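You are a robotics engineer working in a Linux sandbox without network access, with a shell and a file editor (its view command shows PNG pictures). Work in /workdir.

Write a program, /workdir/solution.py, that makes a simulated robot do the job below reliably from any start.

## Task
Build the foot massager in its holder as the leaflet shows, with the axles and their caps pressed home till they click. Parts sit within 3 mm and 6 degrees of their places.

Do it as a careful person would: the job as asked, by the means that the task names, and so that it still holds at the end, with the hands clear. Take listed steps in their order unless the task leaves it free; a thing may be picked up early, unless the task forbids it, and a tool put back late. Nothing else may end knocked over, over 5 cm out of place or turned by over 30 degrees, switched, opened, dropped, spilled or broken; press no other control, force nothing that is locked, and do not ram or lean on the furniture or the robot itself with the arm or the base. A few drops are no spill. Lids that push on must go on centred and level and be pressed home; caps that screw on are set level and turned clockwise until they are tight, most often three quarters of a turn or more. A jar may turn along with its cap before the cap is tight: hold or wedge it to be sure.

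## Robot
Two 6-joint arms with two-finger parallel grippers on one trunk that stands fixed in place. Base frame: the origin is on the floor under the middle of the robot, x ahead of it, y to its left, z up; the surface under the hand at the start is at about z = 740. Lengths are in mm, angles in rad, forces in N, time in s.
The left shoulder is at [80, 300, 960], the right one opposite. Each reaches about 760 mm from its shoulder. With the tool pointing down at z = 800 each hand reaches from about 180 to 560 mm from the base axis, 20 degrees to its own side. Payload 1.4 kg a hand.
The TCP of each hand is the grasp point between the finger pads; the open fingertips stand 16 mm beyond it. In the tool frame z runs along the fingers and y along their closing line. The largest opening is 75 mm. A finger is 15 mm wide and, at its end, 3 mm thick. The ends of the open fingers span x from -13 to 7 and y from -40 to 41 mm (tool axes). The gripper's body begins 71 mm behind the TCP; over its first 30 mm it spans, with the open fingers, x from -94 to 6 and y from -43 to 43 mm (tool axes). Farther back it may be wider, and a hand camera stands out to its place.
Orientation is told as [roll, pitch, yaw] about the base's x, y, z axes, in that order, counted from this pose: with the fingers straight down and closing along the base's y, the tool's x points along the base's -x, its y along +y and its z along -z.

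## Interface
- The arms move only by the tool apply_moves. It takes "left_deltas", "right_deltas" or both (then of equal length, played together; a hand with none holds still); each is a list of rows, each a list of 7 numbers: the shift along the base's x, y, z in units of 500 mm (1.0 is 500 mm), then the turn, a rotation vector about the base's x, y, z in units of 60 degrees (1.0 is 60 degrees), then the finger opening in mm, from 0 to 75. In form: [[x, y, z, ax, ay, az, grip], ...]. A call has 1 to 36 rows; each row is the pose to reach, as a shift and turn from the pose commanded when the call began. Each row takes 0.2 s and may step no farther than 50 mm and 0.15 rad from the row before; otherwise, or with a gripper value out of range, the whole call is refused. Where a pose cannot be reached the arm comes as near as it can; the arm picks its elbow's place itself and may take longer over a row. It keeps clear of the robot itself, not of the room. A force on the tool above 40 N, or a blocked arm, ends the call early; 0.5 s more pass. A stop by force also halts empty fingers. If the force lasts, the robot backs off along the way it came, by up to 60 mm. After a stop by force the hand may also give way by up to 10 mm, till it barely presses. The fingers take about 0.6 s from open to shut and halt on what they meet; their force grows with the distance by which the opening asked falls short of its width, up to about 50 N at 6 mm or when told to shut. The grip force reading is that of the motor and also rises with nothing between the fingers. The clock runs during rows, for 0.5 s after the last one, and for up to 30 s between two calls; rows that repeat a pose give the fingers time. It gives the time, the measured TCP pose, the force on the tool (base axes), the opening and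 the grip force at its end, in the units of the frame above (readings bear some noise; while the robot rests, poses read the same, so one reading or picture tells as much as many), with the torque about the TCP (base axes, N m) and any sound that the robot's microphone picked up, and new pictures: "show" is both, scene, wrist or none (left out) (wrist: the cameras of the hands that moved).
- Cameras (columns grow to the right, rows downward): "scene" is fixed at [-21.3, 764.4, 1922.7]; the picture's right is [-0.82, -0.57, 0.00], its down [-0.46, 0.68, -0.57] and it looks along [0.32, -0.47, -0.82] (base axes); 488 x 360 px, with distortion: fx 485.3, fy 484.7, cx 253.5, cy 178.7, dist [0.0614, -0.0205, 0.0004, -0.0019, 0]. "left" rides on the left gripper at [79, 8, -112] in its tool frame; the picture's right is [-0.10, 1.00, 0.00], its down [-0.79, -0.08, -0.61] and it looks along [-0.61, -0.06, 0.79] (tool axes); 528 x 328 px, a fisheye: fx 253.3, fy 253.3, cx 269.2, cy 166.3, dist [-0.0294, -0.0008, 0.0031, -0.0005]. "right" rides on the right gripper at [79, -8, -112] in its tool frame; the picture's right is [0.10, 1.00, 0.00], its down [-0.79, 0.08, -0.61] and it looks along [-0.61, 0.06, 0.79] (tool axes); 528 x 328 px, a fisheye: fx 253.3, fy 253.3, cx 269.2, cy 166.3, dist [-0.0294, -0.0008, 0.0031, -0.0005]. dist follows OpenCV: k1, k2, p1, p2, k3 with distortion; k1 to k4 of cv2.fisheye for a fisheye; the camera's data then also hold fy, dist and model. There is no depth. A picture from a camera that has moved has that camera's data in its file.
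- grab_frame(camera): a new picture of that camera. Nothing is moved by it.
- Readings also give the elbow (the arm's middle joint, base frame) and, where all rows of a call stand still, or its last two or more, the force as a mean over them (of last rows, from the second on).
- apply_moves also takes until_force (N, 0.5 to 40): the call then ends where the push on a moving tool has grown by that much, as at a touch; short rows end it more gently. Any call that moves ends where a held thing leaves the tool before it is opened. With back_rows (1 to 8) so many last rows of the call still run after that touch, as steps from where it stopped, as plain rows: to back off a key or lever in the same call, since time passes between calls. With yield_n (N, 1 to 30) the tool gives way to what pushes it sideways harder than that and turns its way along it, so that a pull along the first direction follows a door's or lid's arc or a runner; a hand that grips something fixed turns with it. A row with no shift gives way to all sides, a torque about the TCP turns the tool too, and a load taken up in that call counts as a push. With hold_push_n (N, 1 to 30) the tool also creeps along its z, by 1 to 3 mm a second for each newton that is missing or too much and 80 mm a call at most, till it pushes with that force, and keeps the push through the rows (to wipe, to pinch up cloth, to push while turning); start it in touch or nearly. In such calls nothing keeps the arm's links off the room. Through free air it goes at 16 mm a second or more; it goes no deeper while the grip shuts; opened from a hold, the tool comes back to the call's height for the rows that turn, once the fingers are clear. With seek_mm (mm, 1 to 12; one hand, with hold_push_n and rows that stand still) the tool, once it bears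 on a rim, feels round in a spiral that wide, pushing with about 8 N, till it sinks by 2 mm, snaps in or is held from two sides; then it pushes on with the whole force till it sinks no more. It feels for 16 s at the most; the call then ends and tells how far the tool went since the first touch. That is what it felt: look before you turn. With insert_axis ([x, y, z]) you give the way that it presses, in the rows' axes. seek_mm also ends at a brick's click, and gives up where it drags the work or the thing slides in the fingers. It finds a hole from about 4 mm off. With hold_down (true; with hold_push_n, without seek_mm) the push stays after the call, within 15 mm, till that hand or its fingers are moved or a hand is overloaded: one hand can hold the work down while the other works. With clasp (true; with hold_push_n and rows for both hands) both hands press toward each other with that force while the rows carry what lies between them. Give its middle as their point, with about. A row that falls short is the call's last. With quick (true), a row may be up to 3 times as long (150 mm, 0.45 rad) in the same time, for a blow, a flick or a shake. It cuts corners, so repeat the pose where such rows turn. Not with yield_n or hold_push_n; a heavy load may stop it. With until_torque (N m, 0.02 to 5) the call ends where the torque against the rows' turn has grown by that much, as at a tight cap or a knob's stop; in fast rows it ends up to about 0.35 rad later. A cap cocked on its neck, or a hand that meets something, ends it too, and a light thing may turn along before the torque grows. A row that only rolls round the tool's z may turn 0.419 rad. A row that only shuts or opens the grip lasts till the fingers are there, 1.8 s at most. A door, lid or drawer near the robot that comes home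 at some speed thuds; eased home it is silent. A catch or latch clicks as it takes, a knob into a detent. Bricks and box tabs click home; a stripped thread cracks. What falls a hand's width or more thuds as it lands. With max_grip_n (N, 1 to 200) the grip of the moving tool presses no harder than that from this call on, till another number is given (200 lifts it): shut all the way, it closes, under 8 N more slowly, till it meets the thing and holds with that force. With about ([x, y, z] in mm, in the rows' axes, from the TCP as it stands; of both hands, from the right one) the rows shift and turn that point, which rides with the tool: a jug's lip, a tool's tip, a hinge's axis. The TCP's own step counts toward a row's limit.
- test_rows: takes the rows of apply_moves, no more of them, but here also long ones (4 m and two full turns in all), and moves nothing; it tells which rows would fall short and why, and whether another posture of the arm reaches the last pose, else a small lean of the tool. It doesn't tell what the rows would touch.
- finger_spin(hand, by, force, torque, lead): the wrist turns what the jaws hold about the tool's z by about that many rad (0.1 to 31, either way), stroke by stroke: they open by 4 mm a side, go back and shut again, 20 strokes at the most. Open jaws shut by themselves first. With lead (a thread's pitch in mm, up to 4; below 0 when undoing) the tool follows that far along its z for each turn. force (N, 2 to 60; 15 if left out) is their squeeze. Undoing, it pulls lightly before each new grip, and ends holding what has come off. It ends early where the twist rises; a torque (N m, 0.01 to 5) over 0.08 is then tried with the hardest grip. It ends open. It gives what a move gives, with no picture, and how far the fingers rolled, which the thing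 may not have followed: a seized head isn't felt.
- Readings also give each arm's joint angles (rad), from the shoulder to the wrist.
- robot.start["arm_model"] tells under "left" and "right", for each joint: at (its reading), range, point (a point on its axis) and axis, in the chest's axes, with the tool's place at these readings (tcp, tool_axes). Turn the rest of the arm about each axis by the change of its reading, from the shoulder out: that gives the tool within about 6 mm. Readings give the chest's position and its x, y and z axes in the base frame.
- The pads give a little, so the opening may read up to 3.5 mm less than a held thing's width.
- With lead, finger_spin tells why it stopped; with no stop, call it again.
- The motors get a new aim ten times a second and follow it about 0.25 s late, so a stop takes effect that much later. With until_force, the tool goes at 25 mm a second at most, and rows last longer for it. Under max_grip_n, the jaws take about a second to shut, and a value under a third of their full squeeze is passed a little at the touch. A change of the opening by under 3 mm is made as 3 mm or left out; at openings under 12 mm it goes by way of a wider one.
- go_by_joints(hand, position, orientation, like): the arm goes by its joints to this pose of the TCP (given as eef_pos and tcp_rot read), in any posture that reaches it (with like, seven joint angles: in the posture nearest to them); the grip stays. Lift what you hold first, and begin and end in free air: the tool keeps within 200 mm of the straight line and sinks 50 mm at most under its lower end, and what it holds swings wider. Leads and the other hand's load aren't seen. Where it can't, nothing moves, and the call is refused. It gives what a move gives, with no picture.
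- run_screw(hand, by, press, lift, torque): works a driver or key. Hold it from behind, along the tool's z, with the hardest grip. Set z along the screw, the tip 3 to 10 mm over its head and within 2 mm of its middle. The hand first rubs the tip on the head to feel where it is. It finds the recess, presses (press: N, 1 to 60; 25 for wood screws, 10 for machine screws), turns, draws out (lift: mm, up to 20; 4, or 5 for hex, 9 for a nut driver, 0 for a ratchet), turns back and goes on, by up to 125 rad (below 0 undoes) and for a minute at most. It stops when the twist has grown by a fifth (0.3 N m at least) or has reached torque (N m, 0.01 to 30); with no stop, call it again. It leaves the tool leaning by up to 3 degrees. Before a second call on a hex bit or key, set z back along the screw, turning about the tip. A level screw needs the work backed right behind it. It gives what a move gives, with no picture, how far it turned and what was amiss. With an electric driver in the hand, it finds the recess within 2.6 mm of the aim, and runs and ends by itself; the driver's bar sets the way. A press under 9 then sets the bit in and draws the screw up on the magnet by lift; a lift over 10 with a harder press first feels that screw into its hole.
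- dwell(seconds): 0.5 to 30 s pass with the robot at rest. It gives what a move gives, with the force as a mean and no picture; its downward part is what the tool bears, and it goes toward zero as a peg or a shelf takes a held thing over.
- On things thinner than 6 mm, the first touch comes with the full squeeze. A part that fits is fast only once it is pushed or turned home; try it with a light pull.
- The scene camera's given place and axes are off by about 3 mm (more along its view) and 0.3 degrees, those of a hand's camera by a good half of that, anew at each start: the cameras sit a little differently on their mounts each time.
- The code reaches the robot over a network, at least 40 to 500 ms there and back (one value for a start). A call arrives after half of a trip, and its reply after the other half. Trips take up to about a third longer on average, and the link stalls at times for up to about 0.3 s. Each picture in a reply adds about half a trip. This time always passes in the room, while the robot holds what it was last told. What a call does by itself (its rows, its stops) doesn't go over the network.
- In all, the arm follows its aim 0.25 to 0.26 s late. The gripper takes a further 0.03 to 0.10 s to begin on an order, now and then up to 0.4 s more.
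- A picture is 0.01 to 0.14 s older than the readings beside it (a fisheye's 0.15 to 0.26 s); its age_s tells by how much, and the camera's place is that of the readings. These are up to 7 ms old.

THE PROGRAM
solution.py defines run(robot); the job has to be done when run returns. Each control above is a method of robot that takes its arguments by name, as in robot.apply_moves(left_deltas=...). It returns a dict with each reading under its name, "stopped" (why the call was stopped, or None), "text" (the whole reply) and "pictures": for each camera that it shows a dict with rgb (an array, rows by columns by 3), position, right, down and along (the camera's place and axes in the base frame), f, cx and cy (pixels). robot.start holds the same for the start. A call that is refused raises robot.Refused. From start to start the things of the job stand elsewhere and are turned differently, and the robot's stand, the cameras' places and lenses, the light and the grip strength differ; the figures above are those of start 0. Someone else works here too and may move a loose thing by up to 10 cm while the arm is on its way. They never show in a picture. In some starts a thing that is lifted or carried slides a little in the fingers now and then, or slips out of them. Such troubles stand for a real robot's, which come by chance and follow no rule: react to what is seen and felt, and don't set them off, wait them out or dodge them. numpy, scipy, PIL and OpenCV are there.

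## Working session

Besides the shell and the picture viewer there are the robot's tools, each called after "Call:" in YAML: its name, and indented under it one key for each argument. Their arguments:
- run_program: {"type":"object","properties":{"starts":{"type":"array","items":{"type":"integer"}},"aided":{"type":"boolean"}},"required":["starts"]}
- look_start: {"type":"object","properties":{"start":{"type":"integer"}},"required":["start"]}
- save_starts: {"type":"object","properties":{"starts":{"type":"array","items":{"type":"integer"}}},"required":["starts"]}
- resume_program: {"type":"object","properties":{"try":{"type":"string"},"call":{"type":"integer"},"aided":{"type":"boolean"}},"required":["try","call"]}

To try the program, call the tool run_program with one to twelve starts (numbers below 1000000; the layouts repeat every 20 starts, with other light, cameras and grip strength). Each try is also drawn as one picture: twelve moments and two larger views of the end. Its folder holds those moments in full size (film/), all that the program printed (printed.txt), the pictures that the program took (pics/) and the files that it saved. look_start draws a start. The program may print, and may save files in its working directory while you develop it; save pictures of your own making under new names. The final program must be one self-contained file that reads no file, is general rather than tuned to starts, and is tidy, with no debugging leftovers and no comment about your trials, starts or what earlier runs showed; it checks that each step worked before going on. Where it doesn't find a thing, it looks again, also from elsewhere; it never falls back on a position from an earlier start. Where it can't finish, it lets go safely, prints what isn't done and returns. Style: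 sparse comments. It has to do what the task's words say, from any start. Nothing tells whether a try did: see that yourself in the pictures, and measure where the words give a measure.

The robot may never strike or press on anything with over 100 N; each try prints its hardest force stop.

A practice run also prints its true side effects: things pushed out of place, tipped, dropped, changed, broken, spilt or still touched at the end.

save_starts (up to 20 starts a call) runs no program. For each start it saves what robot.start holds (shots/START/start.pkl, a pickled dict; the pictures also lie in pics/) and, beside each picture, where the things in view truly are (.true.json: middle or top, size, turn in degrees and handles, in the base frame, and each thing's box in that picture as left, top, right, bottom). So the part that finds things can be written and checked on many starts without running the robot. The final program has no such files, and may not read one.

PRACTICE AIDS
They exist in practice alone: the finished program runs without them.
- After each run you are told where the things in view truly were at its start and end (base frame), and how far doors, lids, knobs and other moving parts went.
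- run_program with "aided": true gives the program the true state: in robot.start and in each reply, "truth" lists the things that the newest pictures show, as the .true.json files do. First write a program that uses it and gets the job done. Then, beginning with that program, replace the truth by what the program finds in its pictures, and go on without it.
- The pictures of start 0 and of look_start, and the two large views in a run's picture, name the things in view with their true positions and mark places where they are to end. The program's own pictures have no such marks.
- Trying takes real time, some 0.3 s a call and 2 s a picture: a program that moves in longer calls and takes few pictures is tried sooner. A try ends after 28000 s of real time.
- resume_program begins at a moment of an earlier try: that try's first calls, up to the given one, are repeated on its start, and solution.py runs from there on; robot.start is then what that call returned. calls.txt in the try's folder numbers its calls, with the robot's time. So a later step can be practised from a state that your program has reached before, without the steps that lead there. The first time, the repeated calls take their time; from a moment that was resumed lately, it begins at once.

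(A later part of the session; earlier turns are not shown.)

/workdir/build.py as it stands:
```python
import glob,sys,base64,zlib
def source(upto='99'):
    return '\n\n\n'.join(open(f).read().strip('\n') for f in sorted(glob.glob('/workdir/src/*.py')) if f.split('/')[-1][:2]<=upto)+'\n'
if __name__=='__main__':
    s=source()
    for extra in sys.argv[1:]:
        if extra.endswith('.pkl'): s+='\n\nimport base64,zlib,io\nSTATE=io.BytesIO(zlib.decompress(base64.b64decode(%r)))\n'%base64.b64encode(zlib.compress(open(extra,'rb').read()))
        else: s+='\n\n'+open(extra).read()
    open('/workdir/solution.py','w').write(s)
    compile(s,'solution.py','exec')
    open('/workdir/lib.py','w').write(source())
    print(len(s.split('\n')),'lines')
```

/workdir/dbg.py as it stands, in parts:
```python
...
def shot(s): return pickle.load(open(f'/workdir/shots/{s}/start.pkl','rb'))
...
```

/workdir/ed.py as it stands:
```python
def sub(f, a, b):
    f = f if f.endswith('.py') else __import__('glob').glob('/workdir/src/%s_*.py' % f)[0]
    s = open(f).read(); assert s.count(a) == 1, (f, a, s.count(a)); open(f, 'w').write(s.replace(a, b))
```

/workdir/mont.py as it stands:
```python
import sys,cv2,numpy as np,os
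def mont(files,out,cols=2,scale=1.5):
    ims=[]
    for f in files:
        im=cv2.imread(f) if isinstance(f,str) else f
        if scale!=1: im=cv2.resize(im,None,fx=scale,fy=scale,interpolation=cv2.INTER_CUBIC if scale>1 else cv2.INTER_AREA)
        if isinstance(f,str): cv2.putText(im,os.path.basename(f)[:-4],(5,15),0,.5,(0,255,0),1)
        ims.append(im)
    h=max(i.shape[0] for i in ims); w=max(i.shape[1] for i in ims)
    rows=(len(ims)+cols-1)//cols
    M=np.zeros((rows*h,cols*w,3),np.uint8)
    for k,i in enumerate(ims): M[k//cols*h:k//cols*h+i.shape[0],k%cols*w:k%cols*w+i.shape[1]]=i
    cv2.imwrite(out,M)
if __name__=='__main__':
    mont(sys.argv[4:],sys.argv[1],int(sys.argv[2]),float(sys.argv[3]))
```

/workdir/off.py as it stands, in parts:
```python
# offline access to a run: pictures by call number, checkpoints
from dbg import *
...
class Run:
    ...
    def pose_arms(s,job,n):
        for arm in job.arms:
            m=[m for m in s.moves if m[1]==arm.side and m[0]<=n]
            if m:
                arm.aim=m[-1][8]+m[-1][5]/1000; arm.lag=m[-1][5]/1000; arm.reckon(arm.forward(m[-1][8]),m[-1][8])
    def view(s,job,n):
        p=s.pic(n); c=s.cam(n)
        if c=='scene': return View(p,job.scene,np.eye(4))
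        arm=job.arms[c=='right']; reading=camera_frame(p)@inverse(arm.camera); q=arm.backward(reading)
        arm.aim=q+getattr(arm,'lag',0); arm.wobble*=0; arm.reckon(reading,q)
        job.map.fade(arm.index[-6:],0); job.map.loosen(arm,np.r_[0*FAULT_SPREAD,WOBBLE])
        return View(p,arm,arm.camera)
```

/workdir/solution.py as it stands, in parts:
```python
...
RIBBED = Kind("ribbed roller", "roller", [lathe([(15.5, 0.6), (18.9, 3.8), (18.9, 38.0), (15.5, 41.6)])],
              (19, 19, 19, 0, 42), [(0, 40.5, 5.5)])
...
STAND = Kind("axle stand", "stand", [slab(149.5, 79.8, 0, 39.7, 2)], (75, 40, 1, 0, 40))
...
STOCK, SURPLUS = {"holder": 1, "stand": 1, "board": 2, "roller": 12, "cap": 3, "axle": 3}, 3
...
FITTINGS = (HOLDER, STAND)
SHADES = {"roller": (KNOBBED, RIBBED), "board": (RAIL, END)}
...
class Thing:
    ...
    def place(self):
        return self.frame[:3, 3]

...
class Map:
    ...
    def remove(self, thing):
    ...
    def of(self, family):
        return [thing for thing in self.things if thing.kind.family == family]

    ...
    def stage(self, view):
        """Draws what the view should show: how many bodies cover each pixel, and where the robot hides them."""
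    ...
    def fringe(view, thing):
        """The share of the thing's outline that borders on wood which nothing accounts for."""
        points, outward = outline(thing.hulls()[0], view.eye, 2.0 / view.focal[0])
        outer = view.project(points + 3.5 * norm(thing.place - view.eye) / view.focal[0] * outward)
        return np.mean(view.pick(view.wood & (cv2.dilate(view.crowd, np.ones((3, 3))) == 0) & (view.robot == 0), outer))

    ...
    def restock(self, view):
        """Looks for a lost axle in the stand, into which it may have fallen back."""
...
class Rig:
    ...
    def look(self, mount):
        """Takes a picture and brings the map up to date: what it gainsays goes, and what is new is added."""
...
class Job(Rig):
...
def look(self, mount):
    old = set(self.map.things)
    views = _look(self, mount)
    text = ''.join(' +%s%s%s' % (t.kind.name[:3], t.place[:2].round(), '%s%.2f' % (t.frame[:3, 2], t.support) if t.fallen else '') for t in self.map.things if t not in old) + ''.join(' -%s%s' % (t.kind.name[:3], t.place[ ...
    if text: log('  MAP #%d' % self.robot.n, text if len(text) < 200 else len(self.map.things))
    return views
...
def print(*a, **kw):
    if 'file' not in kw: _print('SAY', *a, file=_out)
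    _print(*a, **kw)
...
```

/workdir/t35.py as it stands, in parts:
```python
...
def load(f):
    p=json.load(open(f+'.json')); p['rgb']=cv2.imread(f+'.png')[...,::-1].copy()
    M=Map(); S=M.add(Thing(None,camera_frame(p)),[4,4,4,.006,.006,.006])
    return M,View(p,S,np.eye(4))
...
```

Call:
run_program:
  starts: [62,540,541,542,543,544,549,550,553,554,557,558]

```text
start 62: the program ran to its end; ended at 212 s after 96 calls; force stops 0; side effects: none; picture: runs/056_start62/film.png
truly, at the start (base frame, mm): ribbed roller middle [277.0, 190.0, 761.0], turned 111.0 degrees; knobbed roller middle [214.0, -158.0, 761.0], turned -95.0 degrees; ribbed roller middle [509.0, -26.0, 761.0], turned -156.0 degrees; knobbed roller middle [317.0, -273.0, 761.0], turned -161.0 degrees; ribbed roller middle [323.0, 265.0, 761.0], turned -100.0 degrees; knobbed roller middle [291.0, -122.0, 761.0], turned -23.0 degrees; middle rail middle [242.0, -3.0, 747.0], turned -91.0 degrees; knobbed roller middle [393.0, -406.0, 761.0], turned -62.0 degrees; ribbed roller middle [498.0, 39.0, 761.0], turned -167.0 degrees; knobbed roller middle [480.0, -89.0, 761.0], turned -10.0 degrees; ribbed roller middle [278.0, -350.0, 761.0], turned -133.0 degrees; knobbed roller middle [353.0, 404.0, 761.0], turned 93.0 degrees; ribbed roller middle [355.0, 207.0, 761.0], turned -2.0 degrees; end board middle [230.0, 378.0, 749.0], turned -90.0 degrees; wooden axle middle [462.0, -192.0, 860.0], turned -85.0 degrees; wooden axle middle [466.0, -240.0, 860.0], turned -85.0 degrees
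truly, at the end (base frame, mm): ribbed roller middle [277.0, 190.0, 761.0], turned 111.0 degrees; knobbed roller middle [214.0, -158.0, 761.0], turned -95.0 degrees; ribbed roller middle [509.0, -26.0, 761.0], turned -156.0 degrees; knobbed roller middle [317.0, -273.0, 761.0], turned -161.0 degrees; ribbed roller middle [323.0, 265.0, 761.0], turned -100.0 degrees; knobbed roller middle [291.0, -122.0, 761.0], turned -23.0 degrees; middle rail middle [242.0, -3.0, 747.0], turned -91.0 degrees; knobbed roller middle [393.0, -406.0, 761.0], turned -62.0 degrees; ribbed roller middle [498.0, 39.0, 761.0], turned -167.0 degrees; knobbed roller middle [480.0, -89.0, 761.0], turned -10.0 degrees; ribbed roller middle [278.0, -350.0, 761.0], turned -133.0 degrees; knobbed roller middle [353.0, 404.0, 761.0], turned 93.0 degrees; ribbed roller middle [355.0, 207.0, 761.0], turned -2.0 degrees; end board middle [230.0, 378.0, 749.0], turned -90.0 degrees; wooden axle middle [462.0, -192.0, 860.0], turned -85.0 degrees; wooden axle middle [466.0, -240.0, 860.0], turned -85.0 degrees
cleared
Trying again: the axle stand is not to be seen.
True [1, 1, 2, 12, 3, 3, 1] ribbed 6 end 1 [[386.0, 48.0], [473.0, -242.0]]

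start 540: the program ran to its end; ended at 44 s after 23 calls; force stops 0; side effects: none; picture: runs/056_start540/film.png
truly, at the start (base frame, mm): ribbed roller middle [486.0, 265.0, 761.0], turned -11.0 degrees; knobbed roller middle [502.0, 104.0, 761.0], turned -90.0 degrees; ribbed roller middle [475.0, 340.0, 761.0], turned -34.0 degrees; knobbed roller middle [539.0, -27.0, 761.0], turned 24.0 degrees; ribbed roller middle [400.0, 318.0, 761.0], turned -130.0 degrees; knobbed roller middle [559.0, 263.0, 761.0], turned 91.0 degrees; middle rail middle [312.0, 171.0, 747.0], turned 74.0 degrees; knobbed roller middle [468.0, -54.0, 761.0], turned 85.0 degrees; ribbed roller middle [501.0, 477.0, 761.0], turned -17.0 degrees; knobbed roller middle [243.0, -188.0, 761.0], turned 52.0 degrees; ribbed roller middle [307.0, -154.0, 761.0], turned 75.0 degrees; knobbed roller middle [520.0, 183.0, 761.0], turned 90.0 degrees; ribbed roller middle [544.0, 363.0, 761.0], turned -7.0 degrees; end board middle [329.0, 449.0, 749.0], turned -78.0 degrees; wooden axle middle [395.0, -167.0, 860.0], turned -82.0 degrees; wooden axle middle [401.0, -215.0, 860.0], turned -82.0 degrees
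truly, at the end (base frame, mm): ribbed roller middle [486.0, 265.0, 761.0], turned -11.0 degrees; knobbed roller middle [502.0, 104.0, 761.0], turned -90.0 degrees; ribbed roller middle [475.0, 340.0, 761.0], turned -34.0 degrees; knobbed roller middle [539.0, -27.0, 761.0], turned 24.0 degrees; ribbed roller middle [400.0, 318.0, 761.0], turned -130.0 degrees; knobbed roller middle [559.0, 263.0, 761.0], turned 91.0 degrees; middle rail middle [312.0, 171.0, 747.0], turned 74.0 degrees; knobbed roller middle [468.0, -54.0, 761.0], turned 85.0 degrees; ribbed roller middle [501.0, 477.0, 761.0], turned -17.0 degrees; knobbed roller middle [243.0, -188.0, 761.0], turned 52.0 degrees; ribbed roller middle [307.0, -154.0, 761.0], turned 75.0 degrees; knobbed roller middle [520.0, 183.0, 761.0], turned 90.0 degrees; ribbed roller middle [544.0, 363.0, 761.0], turned -7.0 degrees; end board middle [329.0, 449.0, 749.0], turned -78.0 degrees; wooden axle middle [395.0, -167.0, 860.0], turned -82.0 degrees; wooden axle middle [401.0, -215.0, 860.0], turned -82.0 degrees
True [1, 1, 2, 12, 3, 3, 1] ribbed 6 end 1 [[431.0, 104.0], [404.0, -211.0]]

start 541: the program ran to its end; ended at 48 s after 24 calls; force stops 0; side effects: none; picture: runs/056_start541/film.png
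truly, at the start (base frame, mm): ribbed roller middle [584.0, 97.0, 761.0], turned 13.0 degrees; knobbed roller middle [259.0, 201.0, 761.0], turned 36.0 degrees; ribbed roller middle [580.0, 187.0, 761.0], turned 168.0 degrees; knobbed roller middle [245.0, -144.0, 761.0], turned 73.0 degrees; ribbed roller middle [469.0, 243.0, 761.0], turned 173.0 degrees; knobbed roller middle [388.0, 305.0, 761.0], turned -28.0 degrees; middle rail middle [279.0, 64.0, 747.0], turned -134.0 degrees; knobbed roller middle [430.0, -114.0, 761.0], turned 96.0 degrees; ribbed roller middle [604.0, 252.0, 761.0], turned 9.0 degrees; knobbed roller middle [550.0, -56.0, 761.0], turned -81.0 degrees; ribbed roller middle [310.0, -175.0, 761.0], turned 87.0 degrees; knobbed roller middle [550.0, 435.0, 761.0], turned -11.0 degrees; ribbed roller middle [381.0, 375.0, 761.0], turned -72.0 degrees; end board middle [261.0, 432.0, 749.0], turned -67.0 degrees; wooden axle middle [533.0, -152.0, 860.0], turned -58.0 degrees; wooden axle middle [559.0, -192.0, 860.0], turned -58.0 degrees
truly, at the end (base frame, mm): ribbed roller middle [584.0, 97.0, 761.0], turned 13.0 degrees; knobbed roller middle [259.0, 201.0, 761.0], turned 36.0 degrees; ribbed roller middle [580.0, 187.0, 761.0], turned 168.0 degrees; knobbed roller middle [245.0, -144.0, 761.0], turned 73.0 degrees; ribbed roller middle [469.0, 243.0, 761.0], turned 173.0 degrees; knobbed roller middle [388.0, 305.0, 761.0], turned -28.0 degrees; middle rail middle [279.0, 64.0, 747.0], turned -134.0 degrees; knobbed roller middle [430.0, -114.0, 761.0], turned 96.0 degrees; ribbed roller middle [604.0, 252.0, 761.0], turned 9.0 degrees; knobbed roller middle [550.0, -56.0, 761.0], turned -81.0 degrees; ribbed roller middle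 [310.0, -175.0, 761.0], turned 87.0 degrees; knobbed roller middle [550.0, 435.0, 761.0], turned -11.0 degrees; ribbed roller middle [381.0, 375.0, 761.0], turned -72.0 degrees; end board middle [261.0, 432.0, 749.0], turned -67.0 degrees; wooden axle middle [533.0, -152.0, 860.0], turned -58.0 degrees; wooden axle middle [559.0, -192.0, 860.0], turned -58.0 degrees
True [1, 1, 2, 12, 3, 3, 1] ribbed 6 end 1 [[433.0, 101.0], [562.0, -192.0]]

start 542: the program ran to its end; ended at 55 s after 23 calls; force stops 0; side effects: none; picture: runs/056_start542/film.png
truly, at the start (base frame, mm): ribbed roller middle [277.0, 190.0, 761.0], turned 111.0 degrees; knobbed roller middle [214.0, -158.0, 761.0], turned -95.0 degrees; ribbed roller middle [509.0, -26.0, 761.0], turned -156.0 degrees; knobbed roller middle [317.0, -273.0, 761.0], turned -161.0 degrees; ribbed roller middle [323.0, 265.0, 761.0], turned -100.0 degrees; knobbed roller middle [291.0, -122.0, 761.0], turned -23.0 degrees; middle rail middle [242.0, -3.0, 747.0], turned -91.0 degrees; knobbed roller middle [393.0, -406.0, 761.0], turned -62.0 degrees; ribbed roller middle [498.0, 39.0, 761.0], turned -167.0 degrees; knobbed roller middle [480.0, -89.0, 761.0], turned -10.0 degrees; ribbed roller middle [278.0, -350.0, 761.0], turned -133.0 degrees; knobbed roller middle [353.0, 404.0, 761.0], turned 93.0 degrees; ribbed roller middle [355.0, 207.0, 761.0], turned -2.0 degrees; end board middle [230.0, 378.0, 749.0], turned -90.0 degrees; wooden axle middle [462.0, -192.0, 860.0], turned -85.0 degrees; wooden axle middle [466.0, -240.0, 860.0], turned -85.0 degrees
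truly, at the end (base frame, mm): ribbed roller middle [277.0, 190.0, 761.0], turned 111.0 degrees; knobbed roller middle [214.0, -158.0, 761.0], turned -95.0 degrees; ribbed roller middle [509.0, -26.0, 761.0], turned -156.0 degrees; knobbed roller middle [317.0, -273.0, 761.0], turned -161.0 degrees; ribbed roller middle [323.0, 265.0, 761.0], turned -100.0 degrees; knobbed roller middle [291.0, -122.0, 761.0], turned -23.0 degrees; middle rail middle [242.0, -3.0, 747.0], turned -91.0 degrees; knobbed roller middle [393.0, -406.0, 761.0], turned -62.0 degrees; ribbed roller middle [498.0, 39.0, 761.0], turned -167.0 degrees; knobbed roller middle [480.0, -89.0, 761.0], turned -10.0 degrees; ribbed roller middle [278.0, -350.0, 761.0], turned -133.0 degrees; knobbed roller middle [353.0, 404.0, 761.0], turned 93.0 degrees; ribbed roller middle [355.0, 207.0, 761.0], turned -2.0 degrees; end board middle [230.0, 378.0, 749.0], turned -90.0 degrees; wooden axle middle [462.0, -192.0, 860.0], turned -85.0 degrees; wooden axle middle [466.0, -240.0, 860.0], turned -85.0 degrees
True [1, 1, 2, 12, 3, 3, 1] ribbed 6 end 1 [[385.0, 48.0], [471.0, -242.0]]

start 543: the program ran to its end; ended at 52 s after 23 calls; force stops 0; side effects: none; picture: runs/056_start543/film.png
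truly, at the start (base frame, mm): ribbed roller middle [395.0, 218.0, 761.0], turned -116.0 degrees; knobbed roller middle [352.0, -389.0, 761.0], turned 58.0 degrees; ribbed roller middle [535.0, -47.0, 761.0], turned 46.0 degrees; knobbed roller middle [545.0, -269.0, 761.0], turned 57.0 degrees; ribbed roller middle [270.0, 295.0, 761.0], turned 82.0 degrees; knobbed roller middle [462.0, 91.0, 761.0], turned -109.0 degrees; middle rail middle [282.0, -159.0, 747.0], turned 171.0 degrees; knobbed roller middle [467.0, -360.0, 761.0], turned 43.0 degrees; ribbed roller middle [570.0, 53.0, 761.0], turned -115.0 degrees; knobbed roller middle [405.0, -552.0, 761.0], turned 143.0 degrees; ribbed roller middle [245.0, -273.0, 761.0], turned 156.0 degrees; knobbed roller middle [511.0, 207.0, 761.0], turned 25.0 degrees; ribbed roller middle [565.0, -165.0, 761.0], turned -37.0 degrees; end board middle [289.0, 132.0, 749.0], turned -102.0 degrees; wooden axle middle [569.0, -350.0, 860.0], turned -79.0 degrees; wooden axle middle [578.0, -397.0, 860.0], turned -79.0 degrees
truly, at the end (base frame, mm): ribbed roller middle [395.0, 218.0, 761.0], turned -116.0 degrees; knobbed roller middle [352.0, -389.0, 761.0], turned 58.0 degrees; ribbed roller middle [535.0, -47.0, 761.0], turned 46.0 degrees; knobbed roller middle [545.0, -269.0, 761.0], turned 57.0 degrees; ribbed roller middle [270.0, 295.0, 761.0], turned 82.0 degrees; knobbed roller middle [462.0, 91.0, 761.0], turned -109.0 degrees; middle rail middle [282.0, -159.0, 747.0], turned 171.0 degrees; knobbed roller middle [467.0, -360.0, 761.0], turned 43.0 degrees; ribbed roller middle [570.0, 53.0, 761.0], turned -115.0 degrees; knobbed roller middle [405.0, -552.0, 761.0], turned 143.0 degrees; ribbed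 roller middle [245.0, -273.0, 761.0], turned 156.0 degrees; knobbed roller middle [511.0, 207.0, 761.0], turned 25.0 degrees; ribbed roller middle [565.0, -165.0, 761.0], turned -37.0 degrees; end board middle [289.0, 132.0, 749.0], turned -102.0 degrees; wooden axle middle [569.0, -350.0, 860.0], turned -79.0 degrees; wooden axle middle [578.0, -397.0, 860.0], turned -79.0 degrees
True [1, 1, 2, 12, 3, 3, 1] ribbed 6 end 1 [[426.0, -105.0], [573.0, -403.0]]

start 544: the program ran to its end; ended at 60 s after 24 calls; force stops 0; side effects: none; picture: runs/056_start544/film.png
truly, at the start (base frame, mm): ribbed roller middle [460.0, 92.0, 761.0], turned -59.0 degrees; knobbed roller middle [368.0, -384.0, 761.0], turned 82.0 degrees; ribbed roller middle [501.0, 167.0, 761.0], turned 113.0 degrees; knobbed roller middle [526.0, -256.0, 761.0], turned -128.0 degrees; ribbed roller middle [508.0, 280.0, 761.0], turned -136.0 degrees; knobbed roller middle [535.0, 76.0, 761.0], turned -149.0 degrees; middle rail middle [291.0, -10.0, 747.0], turned -139.0 degrees; knobbed roller middle [259.0, -180.0, 761.0], turned -86.0 degrees; ribbed roller middle [564.0, 151.0, 761.0], turned 165.0 degrees; knobbed roller middle [260.0, -390.0, 761.0], turned 113.0 degrees; ribbed roller middle [362.0, -294.0, 761.0], turned -41.0 degrees; knobbed roller middle [541.0, -66.0, 761.0], turned -6.0 degrees; ribbed roller middle [574.0, -170.0, 761.0], turned -97.0 degrees; end board middle [277.0, 177.0, 749.0], turned -98.0 degrees; wooden axle middle [548.0, -355.0, 860.0], turned -113.0 degrees; wooden axle middle [530.0, -399.0, 860.0], turned -113.0 degrees
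truly, at the end (base frame, mm): ribbed roller middle [460.0, 92.0, 761.0], turned -59.0 degrees; knobbed roller middle [368.0, -384.0, 761.0], turned 82.0 degrees; ribbed roller middle [501.0, 167.0, 761.0], turned 113.0 degrees; knobbed roller middle [526.0, -256.0, 761.0], turned -128.0 degrees; ribbed roller middle [508.0, 280.0, 761.0], turned -136.0 degrees; knobbed roller middle [535.0, 76.0, 761.0], turned -149.0 degrees; middle rail middle [291.0, -10.0, 747.0], turned -139.0 degrees; knobbed roller middle [259.0, -180.0, 761.0], turned -86.0 degrees; ribbed roller middle [564.0, 151.0, 761.0], turned 165.0 degrees; knobbed roller middle [260.0, -390.0, 761.0], turned 113.0 degrees; ribbed roller middle [362.0, -294.0, 761.0], turned -41.0 degrees; knobbed roller middle [541.0, -66.0, 761.0], turned -6.0 degrees; ribbed roller middle [574.0, -170.0, 761.0], turned -97.0 degrees; end board middle [277.0, 177.0, 749.0], turned -98.0 degrees; wooden axle middle [548.0, -355.0, 860.0], turned -113.0 degrees; wooden axle middle [530.0, -399.0, 860.0], turned -113.0 degrees
True [1, 1, 2, 12, 3, 3, 1] ribbed 6 end 1 [[431.0, -97.0], [531.0, -397.0]]

start 549: the program ran to its end; ended at 47 s after 23 calls; force stops 0; side effects: none; picture: runs/056_start549/film.png
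truly, at the start (base frame, mm): ribbed roller middle [576.0, 70.0, 761.0], turned 156.0 degrees; knobbed roller middle [385.0, -196.0, 761.0], turned 107.0 degrees; ribbed roller middle [469.0, 203.0, 761.0], turned -106.0 degrees; knobbed roller middle [191.0, -286.0, 761.0], turned -57.0 degrees; ribbed roller middle [225.0, 279.0, 761.0], turned 95.0 degrees; knobbed roller middle [520.0, 277.0, 761.0], turned -59.0 degrees; middle rail middle [284.0, 53.0, 747.0], turned 117.0 degrees; knobbed roller middle [252.0, -205.0, 761.0], turned -124.0 degrees; ribbed roller middle [367.0, 295.0, 761.0], turned 84.0 degrees; knobbed roller middle [505.0, -13.0, 761.0], turned 155.0 degrees; ribbed roller middle [575.0, -9.0, 761.0], turned 178.0 degrees; knobbed roller middle [332.0, 390.0, 761.0], turned 100.0 degrees; ribbed roller middle [548.0, 160.0, 761.0], turned 173.0 degrees; end board middle [288.0, 184.0, 749.0], turned 176.0 degrees; wooden axle middle [568.0, -116.0, 860.0], turned -112.0 degrees; wooden axle middle [550.0, -160.0, 860.0], turned -112.0 degrees
truly, at the end (base frame, mm): ribbed roller middle [576.0, 70.0, 761.0], turned 156.0 degrees; knobbed roller middle [385.0, -196.0, 761.0], turned 107.0 degrees; ribbed roller middle [469.0, 203.0, 761.0], turned -106.0 degrees; knobbed roller middle [191.0, -286.0, 761.0], turned -57.0 degrees; ribbed roller middle [225.0, 279.0, 761.0], turned 95.0 degrees; knobbed roller middle [520.0, 277.0, 761.0], turned -59.0 degrees; middle rail middle [284.0, 53.0, 747.0], turned 117.0 degrees; knobbed roller middle [252.0, -205.0, 761.0], turned -124.0 degrees; ribbed roller middle [367.0, 295.0, 761.0], turned 84.0 degrees; knobbed roller middle [505.0, -13.0, 761.0], turned 155.0 degrees; ribbed roller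 middle [575.0, -9.0, 761.0], turned 178.0 degrees; knobbed roller middle [332.0, 390.0, 761.0], turned 100.0 degrees; ribbed roller middle [548.0, 160.0, 761.0], turned 173.0 degrees; end board middle [288.0, 184.0, 749.0], turned 176.0 degrees; wooden axle middle [568.0, -116.0, 860.0], turned -112.0 degrees; wooden axle middle [550.0, -160.0, 860.0], turned -112.0 degrees
True [1, 1, 2, 12, 3, 3, 1] ribbed 6 end 1 [[429.0, 2.0], [550.0, -158.0]]

start 550: the program ran to its end; ended at 61 s after 24 calls; force stops 0; side effects: none; picture: runs/056_start550/film.png
truly, at the start (base frame, mm): ribbed roller middle [454.0, 170.0, 761.0], turned 142.0 degrees; knobbed roller middle [297.0, -142.0, 761.0], turned -135.0 degrees; ribbed roller middle [581.0, -113.0, 761.0], turned 43.0 degrees; knobbed roller middle [687.0, -321.0, 761.0], turned -73.0 degrees; ribbed roller middle [548.0, 1.0, 761.0], turned 176.0 degrees; knobbed roller middle [391.0, 240.0, 761.0], turned 147.0 degrees; middle rail middle [386.0, -388.0, 747.0], turned 84.0 degrees; knobbed roller middle [309.0, -452.0, 761.0], turned -141.0 degrees; ribbed roller middle [611.0, 146.0, 761.0], turned -29.0 degrees; knobbed roller middle [303.0, -556.0, 761.0], turned -84.0 degrees; ribbed roller middle [477.0, -408.0, 761.0], turned -31.0 degrees; knobbed roller middle [533.0, 84.0, 761.0], turned 52.0 degrees; ribbed roller middle [466.0, 22.0, 761.0], turned -71.0 degrees; end board middle [325.0, 77.0, 749.0], turned -112.0 degrees; wooden axle middle [575.0, -348.0, 860.0], turned -86.0 degrees; wooden axle middle [579.0, -396.0, 860.0], turned -86.0 degrees
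truly, at the end (base frame, mm): ribbed roller middle [454.0, 170.0, 761.0], turned 142.0 degrees; knobbed roller middle [297.0, -142.0, 761.0], turned -135.0 degrees; ribbed roller middle [581.0, -113.0, 761.0], turned 43.0 degrees; knobbed roller middle [687.0, -321.0, 761.0], turned -73.0 degrees; ribbed roller middle [548.0, 1.0, 761.0], turned 176.0 degrees; knobbed roller middle [391.0, 240.0, 761.0], turned 147.0 degrees; middle rail middle [386.0, -388.0, 747.0], turned 84.0 degrees; knobbed roller middle [309.0, -452.0, 761.0], turned -141.0 degrees; ribbed roller middle [611.0, 146.0, 761.0], turned -29.0 degrees; knobbed roller middle [303.0, -556.0, 761.0], turned -84.0 degrees; ribbed roller middle [477.0, -408.0, 761.0], turned -31.0 degrees; knobbed roller middle [533.0, 84.0, 761.0], turned 52.0 degrees; ribbed roller middle [466.0, 22.0, 761.0], turned -71.0 degrees; end board middle [325.0, 77.0, 749.0], turned -112.0 degrees; wooden axle middle [575.0, -348.0, 860.0], turned -86.0 degrees; wooden axle middle [579.0, -396.0, 860.0], turned -86.0 degrees
True [1, 1, 2, 12, 3, 3, 1] ribbed 6 end 1 [[480.0, -155.0], [579.0, -402.0]]

start 553: the program ran to its end; ended at 56 s after 24 calls; force stops 0; side effects: none; picture: runs/056_start553/film.png
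truly, at the start (base frame, mm): ribbed roller middle [482.0, 170.0, 761.0], turned 60.0 degrees; knobbed roller middle [579.0, -81.0, 761.0], turned 89.0 degrees; ribbed roller middle [468.0, 38.0, 761.0], turned 36.0 degrees; knobbed roller middle [355.0, -360.0, 761.0], turned -163.0 degrees; ribbed roller middle [591.0, 238.0, 761.0], turned 109.0 degrees; knobbed roller middle [327.0, 227.0, 761.0], turned -35.0 degrees; middle rail middle [333.0, -284.0, 747.0], turned 179.0 degrees; knobbed roller middle [633.0, -196.0, 761.0], turned -134.0 degrees; ribbed roller middle [603.0, 121.0, 761.0], turned -166.0 degrees; knobbed roller middle [350.0, -142.0, 761.0], turned 128.0 degrees; ribbed roller middle [603.0, -535.0, 761.0], turned -150.0 degrees; knobbed roller middle [600.0, 52.0, 761.0], turned 73.0 degrees; ribbed roller middle [555.0, -282.0, 761.0], turned 104.0 degrees; end board middle [345.0, 45.0, 749.0], turned -69.0 degrees; wooden axle middle [494.0, -371.0, 860.0], turned -95.0 degrees; wooden axle middle [490.0, -419.0, 860.0], turned -95.0 degrees
truly, at the end (base frame, mm): ribbed roller middle [482.0, 170.0, 761.0], turned 60.0 degrees; knobbed roller middle [579.0, -81.0, 761.0], turned 89.0 degrees; ribbed roller middle [468.0, 38.0, 761.0], turned 36.0 degrees; knobbed roller middle [355.0, -360.0, 761.0], turned -163.0 degrees; ribbed roller middle [591.0, 238.0, 761.0], turned 109.0 degrees; knobbed roller middle [327.0, 227.0, 761.0], turned -35.0 degrees; middle rail middle [333.0, -284.0, 747.0], turned 179.0 degrees; knobbed roller middle [633.0, -196.0, 761.0], turned -134.0 degrees; ribbed roller middle [603.0, 121.0, 761.0], turned -166.0 degrees; knobbed roller middle [350.0, -142.0, 761.0], turned 128.0 degrees; ribbed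 roller middle [603.0, -535.0, 761.0], turned -150.0 degrees; knobbed roller middle [600.0, 52.0, 761.0], turned 73.0 degrees; ribbed roller middle [555.0, -282.0, 761.0], turned 104.0 degrees; end board middle [345.0, 45.0, 749.0], turned -69.0 degrees; wooden axle middle [494.0, -371.0, 860.0], turned -95.0 degrees; wooden axle middle [490.0, -419.0, 860.0], turned -95.0 degrees
True [1, 1, 2, 12, 3, 3, 1] ribbed 6 end 1 [[484.0, -148.0], [496.0, -417.0]]

start 554: the program ran to its end; ended at 58 s after 23 calls; force stops 0; side effects: none; picture: runs/056_start554/film.png
truly, at the start (base frame, mm): ribbed roller middle [542.0, 27.0, 761.0], turned 5.0 degrees; knobbed roller middle [479.0, -60.0, 761.0], turned -180.0 degrees; ribbed roller middle [280.0, 203.0, 761.0], turned -149.0 degrees; knobbed roller middle [221.0, -199.0, 761.0], turned -74.0 degrees; ribbed roller middle [406.0, 230.0, 761.0], turned 178.0 degrees; knobbed roller middle [499.0, 107.0, 761.0], turned -36.0 degrees; middle rail middle [237.0, 24.0, 747.0], turned 128.0 degrees; knobbed roller middle [306.0, -166.0, 761.0], turned 130.0 degrees; ribbed roller middle [463.0, 309.0, 761.0], turned -42.0 degrees; knobbed roller middle [595.0, -230.0, 761.0], turned 93.0 degrees; ribbed roller middle [237.0, -132.0, 761.0], turned 94.0 degrees; knobbed roller middle [520.0, 240.0, 761.0], turned 160.0 degrees; ribbed roller middle [487.0, 406.0, 761.0], turned 60.0 degrees; end board middle [342.0, 368.0, 749.0], turned 106.0 degrees; wooden axle middle [479.0, -148.0, 860.0], turned -91.0 degrees; wooden axle middle [478.0, -196.0, 860.0], turned -91.0 degrees
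truly, at the end (base frame, mm): ribbed roller middle [542.0, 27.0, 761.0], turned 5.0 degrees; knobbed roller middle [479.0, -60.0, 761.0], turned -180.0 degrees; ribbed roller middle [280.0, 203.0, 761.0], turned -149.0 degrees; knobbed roller middle [221.0, -199.0, 761.0], turned -74.0 degrees; ribbed roller middle [406.0, 230.0, 761.0], turned 178.0 degrees; knobbed roller middle [499.0, 107.0, 761.0], turned -36.0 degrees; middle rail middle [237.0, 24.0, 747.0], turned 128.0 degrees; knobbed roller middle [306.0, -166.0, 761.0], turned 130.0 degrees; ribbed roller middle [463.0, 309.0, 761.0], turned -42.0 degrees; knobbed roller middle [595.0, -230.0, 761.0], turned 93.0 degrees; ribbed roller middle [237.0, -132.0, 761.0], turned 94.0 degrees; knobbed roller middle [520.0, 240.0, 761.0], turned 160.0 degrees; ribbed roller middle [487.0, 406.0, 761.0], turned 60.0 degrees; end board middle [342.0, 368.0, 749.0], turned 106.0 degrees; wooden axle middle [479.0, -148.0, 860.0], turned -91.0 degrees; wooden axle middle [478.0, -196.0, 860.0], turned -91.0 degrees
True [1, 1, 2, 12, 3, 3, 1] ribbed 6 end 1 [[384.0, 51.0], [483.0, -196.0]]

start 557: the program ran to its end; ended at 47 s after 23 calls; force stops 0; side effects: none; picture: runs/056_start557/film.png
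truly, at the start (base frame, mm): ribbed roller middle [590.0, 69.0, 761.0], turned 74.0 degrees; knobbed roller middle [571.0, -4.0, 761.0], turned -88.0 degrees; ribbed roller middle [511.0, 487.0, 761.0], turned -21.0 degrees; knobbed roller middle [667.0, -305.0, 761.0], turned -178.0 degrees; ribbed roller middle [448.0, 252.0, 761.0], turned -107.0 degrees; knobbed roller middle [627.0, 249.0, 761.0], turned 22.0 degrees; middle rail middle [314.0, 97.0, 747.0], turned 86.0 degrees; knobbed roller middle [380.0, -249.0, 761.0], turned 157.0 degrees; ribbed roller middle [442.0, 376.0, 761.0], turned -171.0 degrees; knobbed roller middle [363.0, -318.0, 761.0], turned 155.0 degrees; ribbed roller middle [447.0, -291.0, 761.0], turned -64.0 degrees; knobbed roller middle [608.0, 146.0, 761.0], turned 157.0 degrees; ribbed roller middle [538.0, 269.0, 761.0], turned -59.0 degrees; end board middle [325.0, 296.0, 749.0], turned 97.0 degrees; wooden axle middle [584.0, -169.0, 860.0], turned -95.0 degrees; wooden axle middle [579.0, -217.0, 860.0], turned -95.0 degrees
truly, at the end (base frame, mm): ribbed roller middle [590.0, 69.0, 761.0], turned 74.0 degrees; knobbed roller middle [571.0, -4.0, 761.0], turned -88.0 degrees; ribbed roller middle [511.0, 487.0, 761.0], turned -21.0 degrees; knobbed roller middle [667.0, -305.0, 761.0], turned -178.0 degrees; ribbed roller middle [448.0, 252.0, 761.0], turned -107.0 degrees; knobbed roller middle [627.0, 249.0, 761.0], turned 22.0 degrees; middle rail middle [314.0, 97.0, 747.0], turned 86.0 degrees; knobbed roller middle [380.0, -249.0, 761.0], turned 157.0 degrees; ribbed roller middle [442.0, 376.0, 761.0], turned -171.0 degrees; knobbed roller middle [363.0, -318.0, 761.0], turned 155.0 degrees; ribbed roller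 middle [447.0, -291.0, 761.0], turned -64.0 degrees; knobbed roller middle [608.0, 146.0, 761.0], turned 157.0 degrees; ribbed roller middle [538.0, 269.0, 761.0], turned -59.0 degrees; end board middle [325.0, 296.0, 749.0], turned 97.0 degrees; wooden axle middle [584.0, -169.0, 860.0], turned -95.0 degrees; wooden axle middle [579.0, -217.0, 860.0], turned -95.0 degrees
True [1, 1, 2, 12, 3, 3, 1] ribbed 6 end 1 [[479.0, 47.0], [579.0, -220.0]]

start 558: the program ran to its end; ended at 45 s after 22 calls; force stops 0; side effects: none; picture: runs/056_start558/film.png
truly, at the start (base frame, mm): ribbed roller middle [321.0, -175.0, 761.0], turned 68.0 degrees; knobbed roller middle [576.0, -245.0, 761.0], turned -178.0 degrees; ribbed roller middle [567.0, -88.0, 761.0], turned -51.0 degrees; knobbed roller middle [371.0, -469.0, 761.0], turned -178.0 degrees; ribbed roller middle [393.0, 189.0, 761.0], turned -72.0 degrees; knobbed roller middle [537.0, 131.0, 761.0], turned -76.0 degrees; middle rail middle [250.0, -148.0, 747.0], turned 85.0 degrees; knobbed roller middle [276.0, -457.0, 761.0], turned 160.0 degrees; ribbed roller middle [345.0, -103.0, 761.0], turned 37.0 degrees; knobbed roller middle [524.0, -163.0, 761.0], turned -169.0 degrees; ribbed roller middle [393.0, -301.0, 761.0], turned 117.0 degrees; knobbed roller middle [243.0, 255.0, 761.0], turned 174.0 degrees; ribbed roller middle [436.0, 274.0, 761.0], turned 150.0 degrees; end board middle [269.0, 99.0, 749.0], turned -142.0 degrees; wooden axle middle [520.0, -310.0, 860.0], turned -87.0 degrees; wooden axle middle [522.0, -358.0, 860.0], turned -87.0 degrees
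truly, at the end (base frame, mm): ribbed roller middle [321.0, -175.0, 761.0], turned 68.0 degrees; knobbed roller middle [576.0, -245.0, 761.0], turned -178.0 degrees; ribbed roller middle [567.0, -88.0, 761.0], turned -51.0 degrees; knobbed roller middle [371.0, -469.0, 761.0], turned -178.0 degrees; ribbed roller middle [393.0, 189.0, 761.0], turned -72.0 degrees; knobbed roller middle [537.0, 131.0, 761.0], turned -76.0 degrees; middle rail middle [250.0, -148.0, 747.0], turned 85.0 degrees; knobbed roller middle [276.0, -457.0, 761.0], turned 160.0 degrees; ribbed roller middle [345.0, -103.0, 761.0], turned 37.0 degrees; knobbed roller middle [524.0, -163.0, 761.0], turned -169.0 degrees; ribbed roller middle [393.0, -301.0, 761.0], turned 117.0 degrees; knobbed roller middle [243.0, 255.0, 761.0], turned 174.0 degrees; ribbed roller middle [436.0, 274.0, 761.0], turned 150.0 degrees; end board middle [269.0, 99.0, 749.0], turned -142.0 degrees; wooden axle middle [520.0, -310.0, 860.0], turned -87.0 degrees; wooden axle middle [522.0, -358.0, 860.0], turned -87.0 degrees
True [1, 1, 2, 12, 3, 3, 1] ribbed 6 end 1 [[433.0, -98.0], [525.0, -357.0]]
```

```bash
cd /workdir; grep -E "MAP|SAY|SURVEY" runs/056_start62/log.txt | cut -c1-200; for d in runs/056_start5*; do echo $(basename $d) $(grep -E "MAP" $d/log.txt | grep -oE " -[a-z]{3}\[" | tr -d '\n['); done; python3 mont.py v/a62.png 3 0.5 runs/056_start62/o005_scene.jpg runs/056_start62/o007_left.jpg runs/056_start62/o009_left.jpg runs/056_start62/o015_right.jpg runs/056_start62/o017_right.jpg runs/056_start62/o024_scene.jpg
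```

```text
  MAP #5 14
  MAP #7  +end[ 457. -246.] +rib[ 400. -411.] +kno[484. -93.] +rib[358. 202.] +rib[ 284. -358.] -end[352. 206.]
  MAP #9  +rib[327. 260.] +rib[ 492. -181.]
  MAP #11  +cap[176. -39.]
  MAP #21  +rib[ 502. -299.]
  MAP #24  +end[ 558. -480.]
  MAP #34  -end[ 558. -480.]
SAY cleared
SAY Trying again: the axle stand is not to be seen.
  MAP #78 20
  MAP #80  +rib[360. 206.] -end[354. 207.]
  MAP #82  +end[235. 377.] +rib[328. 263.]
  MAP #84  +cap[175. -38.]
SURVEY #96 {'holder': 1, 'stand': 1, 'board': 2, 'roller': 12, 'cap': 3, 'axle': 3, 'leaflet': 1} 6
SAY True [1, 1, 2, 12, 3, 3, 1] ribbed 6 end 1 [[386.0, 48.0], [473.0, -242.0]]
056_start540
056_start541
056_start542
056_start543
056_start544 -end -end
056_start549
056_start550
056_start553
056_start554
056_start557
056_start558
```

View /workdir/v/a62.png

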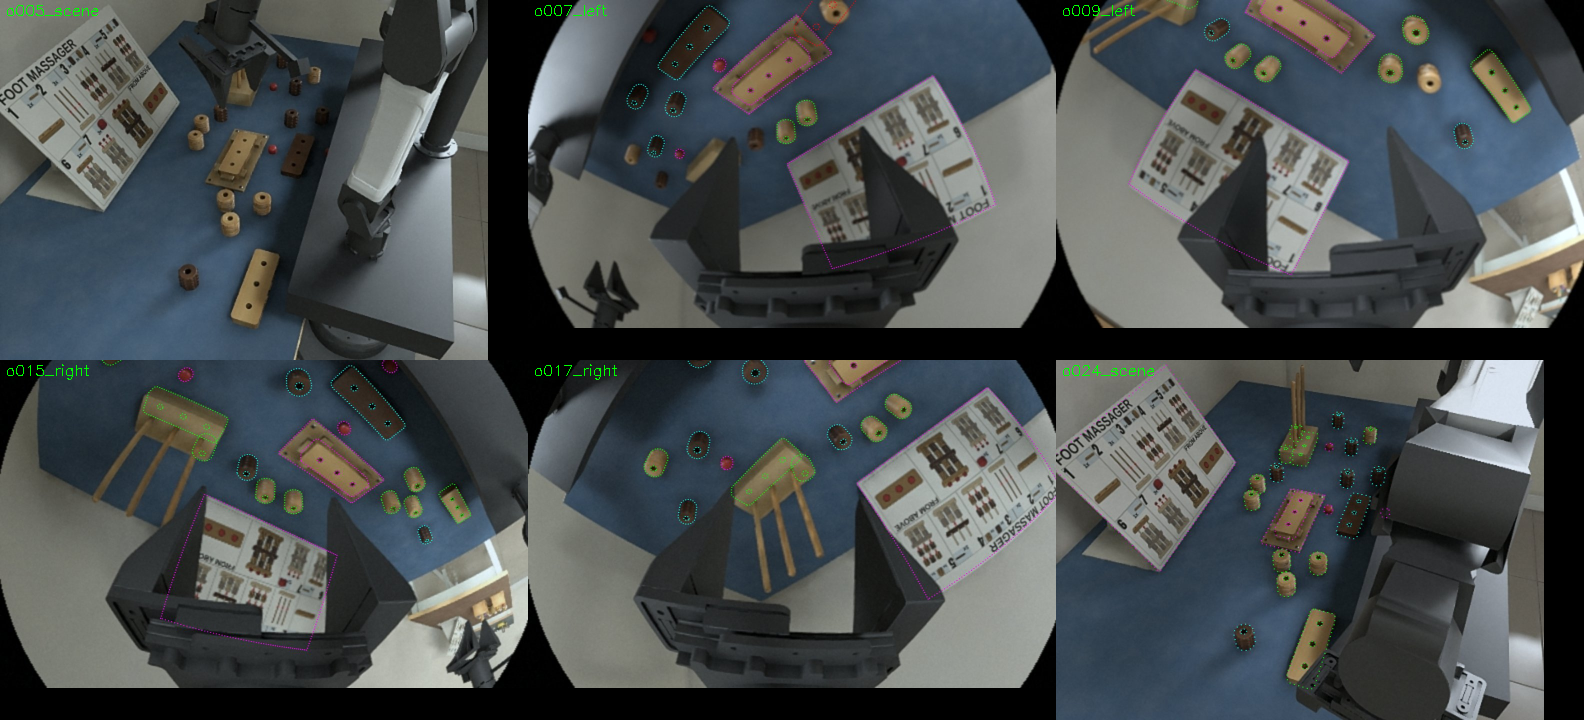

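```bash
cd /workdir && python3 - <<'EOF'
from ed import sub
sub('50','''    def detect(self, view):
''','''    def prune(self, view):
        """Drops parts that prove to be pieces of something bigger, as a stand seems to be while it is half hidden."""
        for thing in sorted(view.things, key=lambda thing: -thing.kind.block[0]):
            if thing.kind.family in SHADES and not (thing.parent or thing.fallen) and self.fringe(view, thing) > 0.25:
                self.remove(thing)
                self.stage(view)

    def detect(self, view):
''')
sub('70','''        self.map.restock(view)
''','''        if not self.map.of("stand"):
            self.map.stage(view)
            self.map.prune(view)
        self.map.restock(view)
''')
sub('70','''            self.map.stage(view)
''','')
sub('50','''is half hidden."""
''','''is half hidden."""
        self.stage(view)
''')
EOF
python3 build.py; awk 'length>120{print FILENAME": "FNR": "length}' solution.py; cat > t41.py <<'EOF'
# replays the survey's pictures of a run with the present code
from off import *
import sys,multiprocessing as mp
def replay(a):
    run,start,blind=a
    R=Run(run,start); st=shot(start if os.path.exists(f'shots/{start}') else start%20); st=dict(st)
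    p=json.load(open(R.dir+'/pics/000_scene.json')); st['pictures']={**st['pictures'],'scene':{**st['pictures']['scene'],**p}}
    job=Job(types.SimpleNamespace(start=st)); M=job.map; out=[]
    if blind:
        sg=M.sightings; M.sightings=lambda v:(s for s in sg(v) if s[1] is not STAND or n>blind)
    pr=M.prune
    def prune(v):
        old=list(M.things); pr(v); out.extend('#%d -%s%s'%(n,t.kind.name[:3],t.place[:2].round()) for t in old if t not in M.things)
    M.prune=prune
    for n in sorted(R.pics)[:10]:
        R.pose_arms(job,n); v=R.view(job,n); job.view=lambda m:v; job.look(v.mount)
    return start,[len(M.of(f)) for f in [*STOCK,'leaflet']],sum(t.kind is RIBBED for t in M.things),[t.place[:2].round().tolist() for t in M.things if t.kind in FITTINGS],out
if __name__=='__main__':
    S=[62,540,541,542,543,544,549,550,553,554,557,558]
    with mp.Pool(2) as pool:
        for blind in (0,int(sys.argv[1])):
            print('blind till',blind)
            for r in pool.map(replay,[(56,s,blind) for s in S]): print(*r)
EOF
export OMP_NUM_THREADS=1 OPENBLAS_NUM_THREADS=1; time python3 t41.py 17
```

```text
2266 lines
blind till 0
62 [1, 1, 2, 12, 3, 3, 1] 6 [[386.0, 46.0], [473.0, -244.0]] ['#9 -end[ 457. -246.]', '#15 -end[ 506. -239.]']
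540 [1, 1, 2, 12, 3, 3, 1] 6 [[431.0, 104.0], [404.0, -211.0]] []
541 [1, 1, 2, 12, 3, 3, 1] 6 [[433.0, 100.0], [562.0, -192.0]] []
542 [1, 1, 2, 12, 3, 3, 1] 6 [[385.0, 48.0], [471.0, -242.0]] []
543 [1, 1, 2, 12, 3, 3, 1] 6 [[426.0, -105.0], [572.0, -403.0]] []
544 [1, 1, 2, 12, 3, 3, 1] 6 [[431.0, -97.0], [531.0, -397.0]] []
549 [1, 1, 2, 12, 3, 3, 1] 6 [[429.0, 2.0], [550.0, -158.0]] []
550 [1, 1, 2, 12, 3, 3, 1] 6 [[481.0, -155.0], [579.0, -402.0]] []
553 [1, 1, 2, 12, 3, 3, 1] 6 [[484.0, -148.0], [496.0, -418.0]] []
554 [1, 1, 2, 12, 3, 3, 1] 6 [[385.0, 50.0], [484.0, -197.0]] []
557 [1, 1, 2, 12, 3, 3, 1] 6 [[479.0, 47.0], [578.0, -220.0]] []
558 [1, 1, 2, 12, 3, 3, 1] 6 [[432.0, -98.0], [525.0, -357.0]] []
blind till 17
62 [1, 1, 2, 12, 3, 3, 1] 6 [[386.0, 46.0], [473.0, -244.0]] ['#9 -end[ 457. -246.]', '#15 -end[ 506. -239.]']
540 [1, 1, 2, 12, 3, 3, 1] 6 [[431.0, 105.0], [404.0, -210.0]] ['#7 -rib[ 418. -146.]']
541 [1, 1, 2, 12, 3, 3, 1] 6 [[433.0, 101.0], [562.0, -192.0]] ['#7 -rib[ 550. -128.]']
542 [1, 1, 2, 12, 3, 3, 1] 6 [[386.0, 48.0], [472.0, -242.0]] ['#9 -rib[ 492. -181.]', '#19 -rib[ 492. -182.]']
543 [1, 1, 2, 12, 3, 3, 1] 6 [[425.0, -105.0], [572.0, -402.0]] ['#9 -rib[ 586. -341.]', '#17 -rib[ 585. -338.]', '#19 -rib[ 584. -338.]']
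544 [1, 1, 2, 12, 3, 3, 1] 6 [[431.0, -97.0], [530.0, -397.0]] ['#15 -end[ 548. -403.]', '#15 -end[ 517. -390.]']
549 [1, 1, 2, 12, 3, 3, 1] 6 [[428.0, 2.0], [550.0, -158.0]] []
550 [1, 1, 2, 12, 3, 3, 1] 6 [[481.0, -154.0], [579.0, -401.0]] ['#15 -rib[ 603. -338.]']
553 [1, 1, 2, 12, 3, 3, 1] 6 [[483.0, -147.0], [495.0, -415.0]] ['#15 -rib[ 607. -530.]', '#15 -end[ 480. -414.]', '#19 -rib[ 524. -359.]']
554 [1, 1, 2, 12, 3, 3, 1] 6 [[383.0, 51.0], [482.0, -195.0]] ['#15 -kno[ 599. -229.]', '#17 -rib[ 506. -253.]', '#19 -end[ 467. -196.]', '#19 -rib[ 507. -136.]']
557 [1, 1, 2, 12, 3, 3, 1] 6 [[479.0, 48.0], [579.0, -219.0]] ['#9 -end[ 572. -214.]', '#9 -rib[ 616. -157.]', '#19 -rib[ 610. -160.]', '#19 -end[ 565. -218.]']
558 [1, 1, 2, 12, 3, 3, 1] 6 [[431.0, -98.0], [524.0, -357.0]] ['#14 -rib[ 552. -416.]', '#14 -end[ 509. -358.]', '#18 -kno[ 577. -245.]']
real	1m24.612s
user	2m39.049s
sys	0m2.523s
```

```bash
cd /workdir && python3 build.py && cp solution.py final_057.py && rm -rf src_057 && cp -r src src_057 && awk 'length>120' solution.py | wc -l && grep -cE "open\(|pickle|truth|Spy" solution.py; tail -9 solution.py
```

```text
2266 lines
0
0
def run(robot):
    job = Job(robot)
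    try:
        job.build()
    except Trouble as trouble:
        print(f"Giving up: {trouble}.")
    job.withdraw()
    undone = [str(seat) for seat in job.seats if not seat.done]
    print("Not fitted: " + "; ".join(undone) + "." if undone else "The massager is built.")
```

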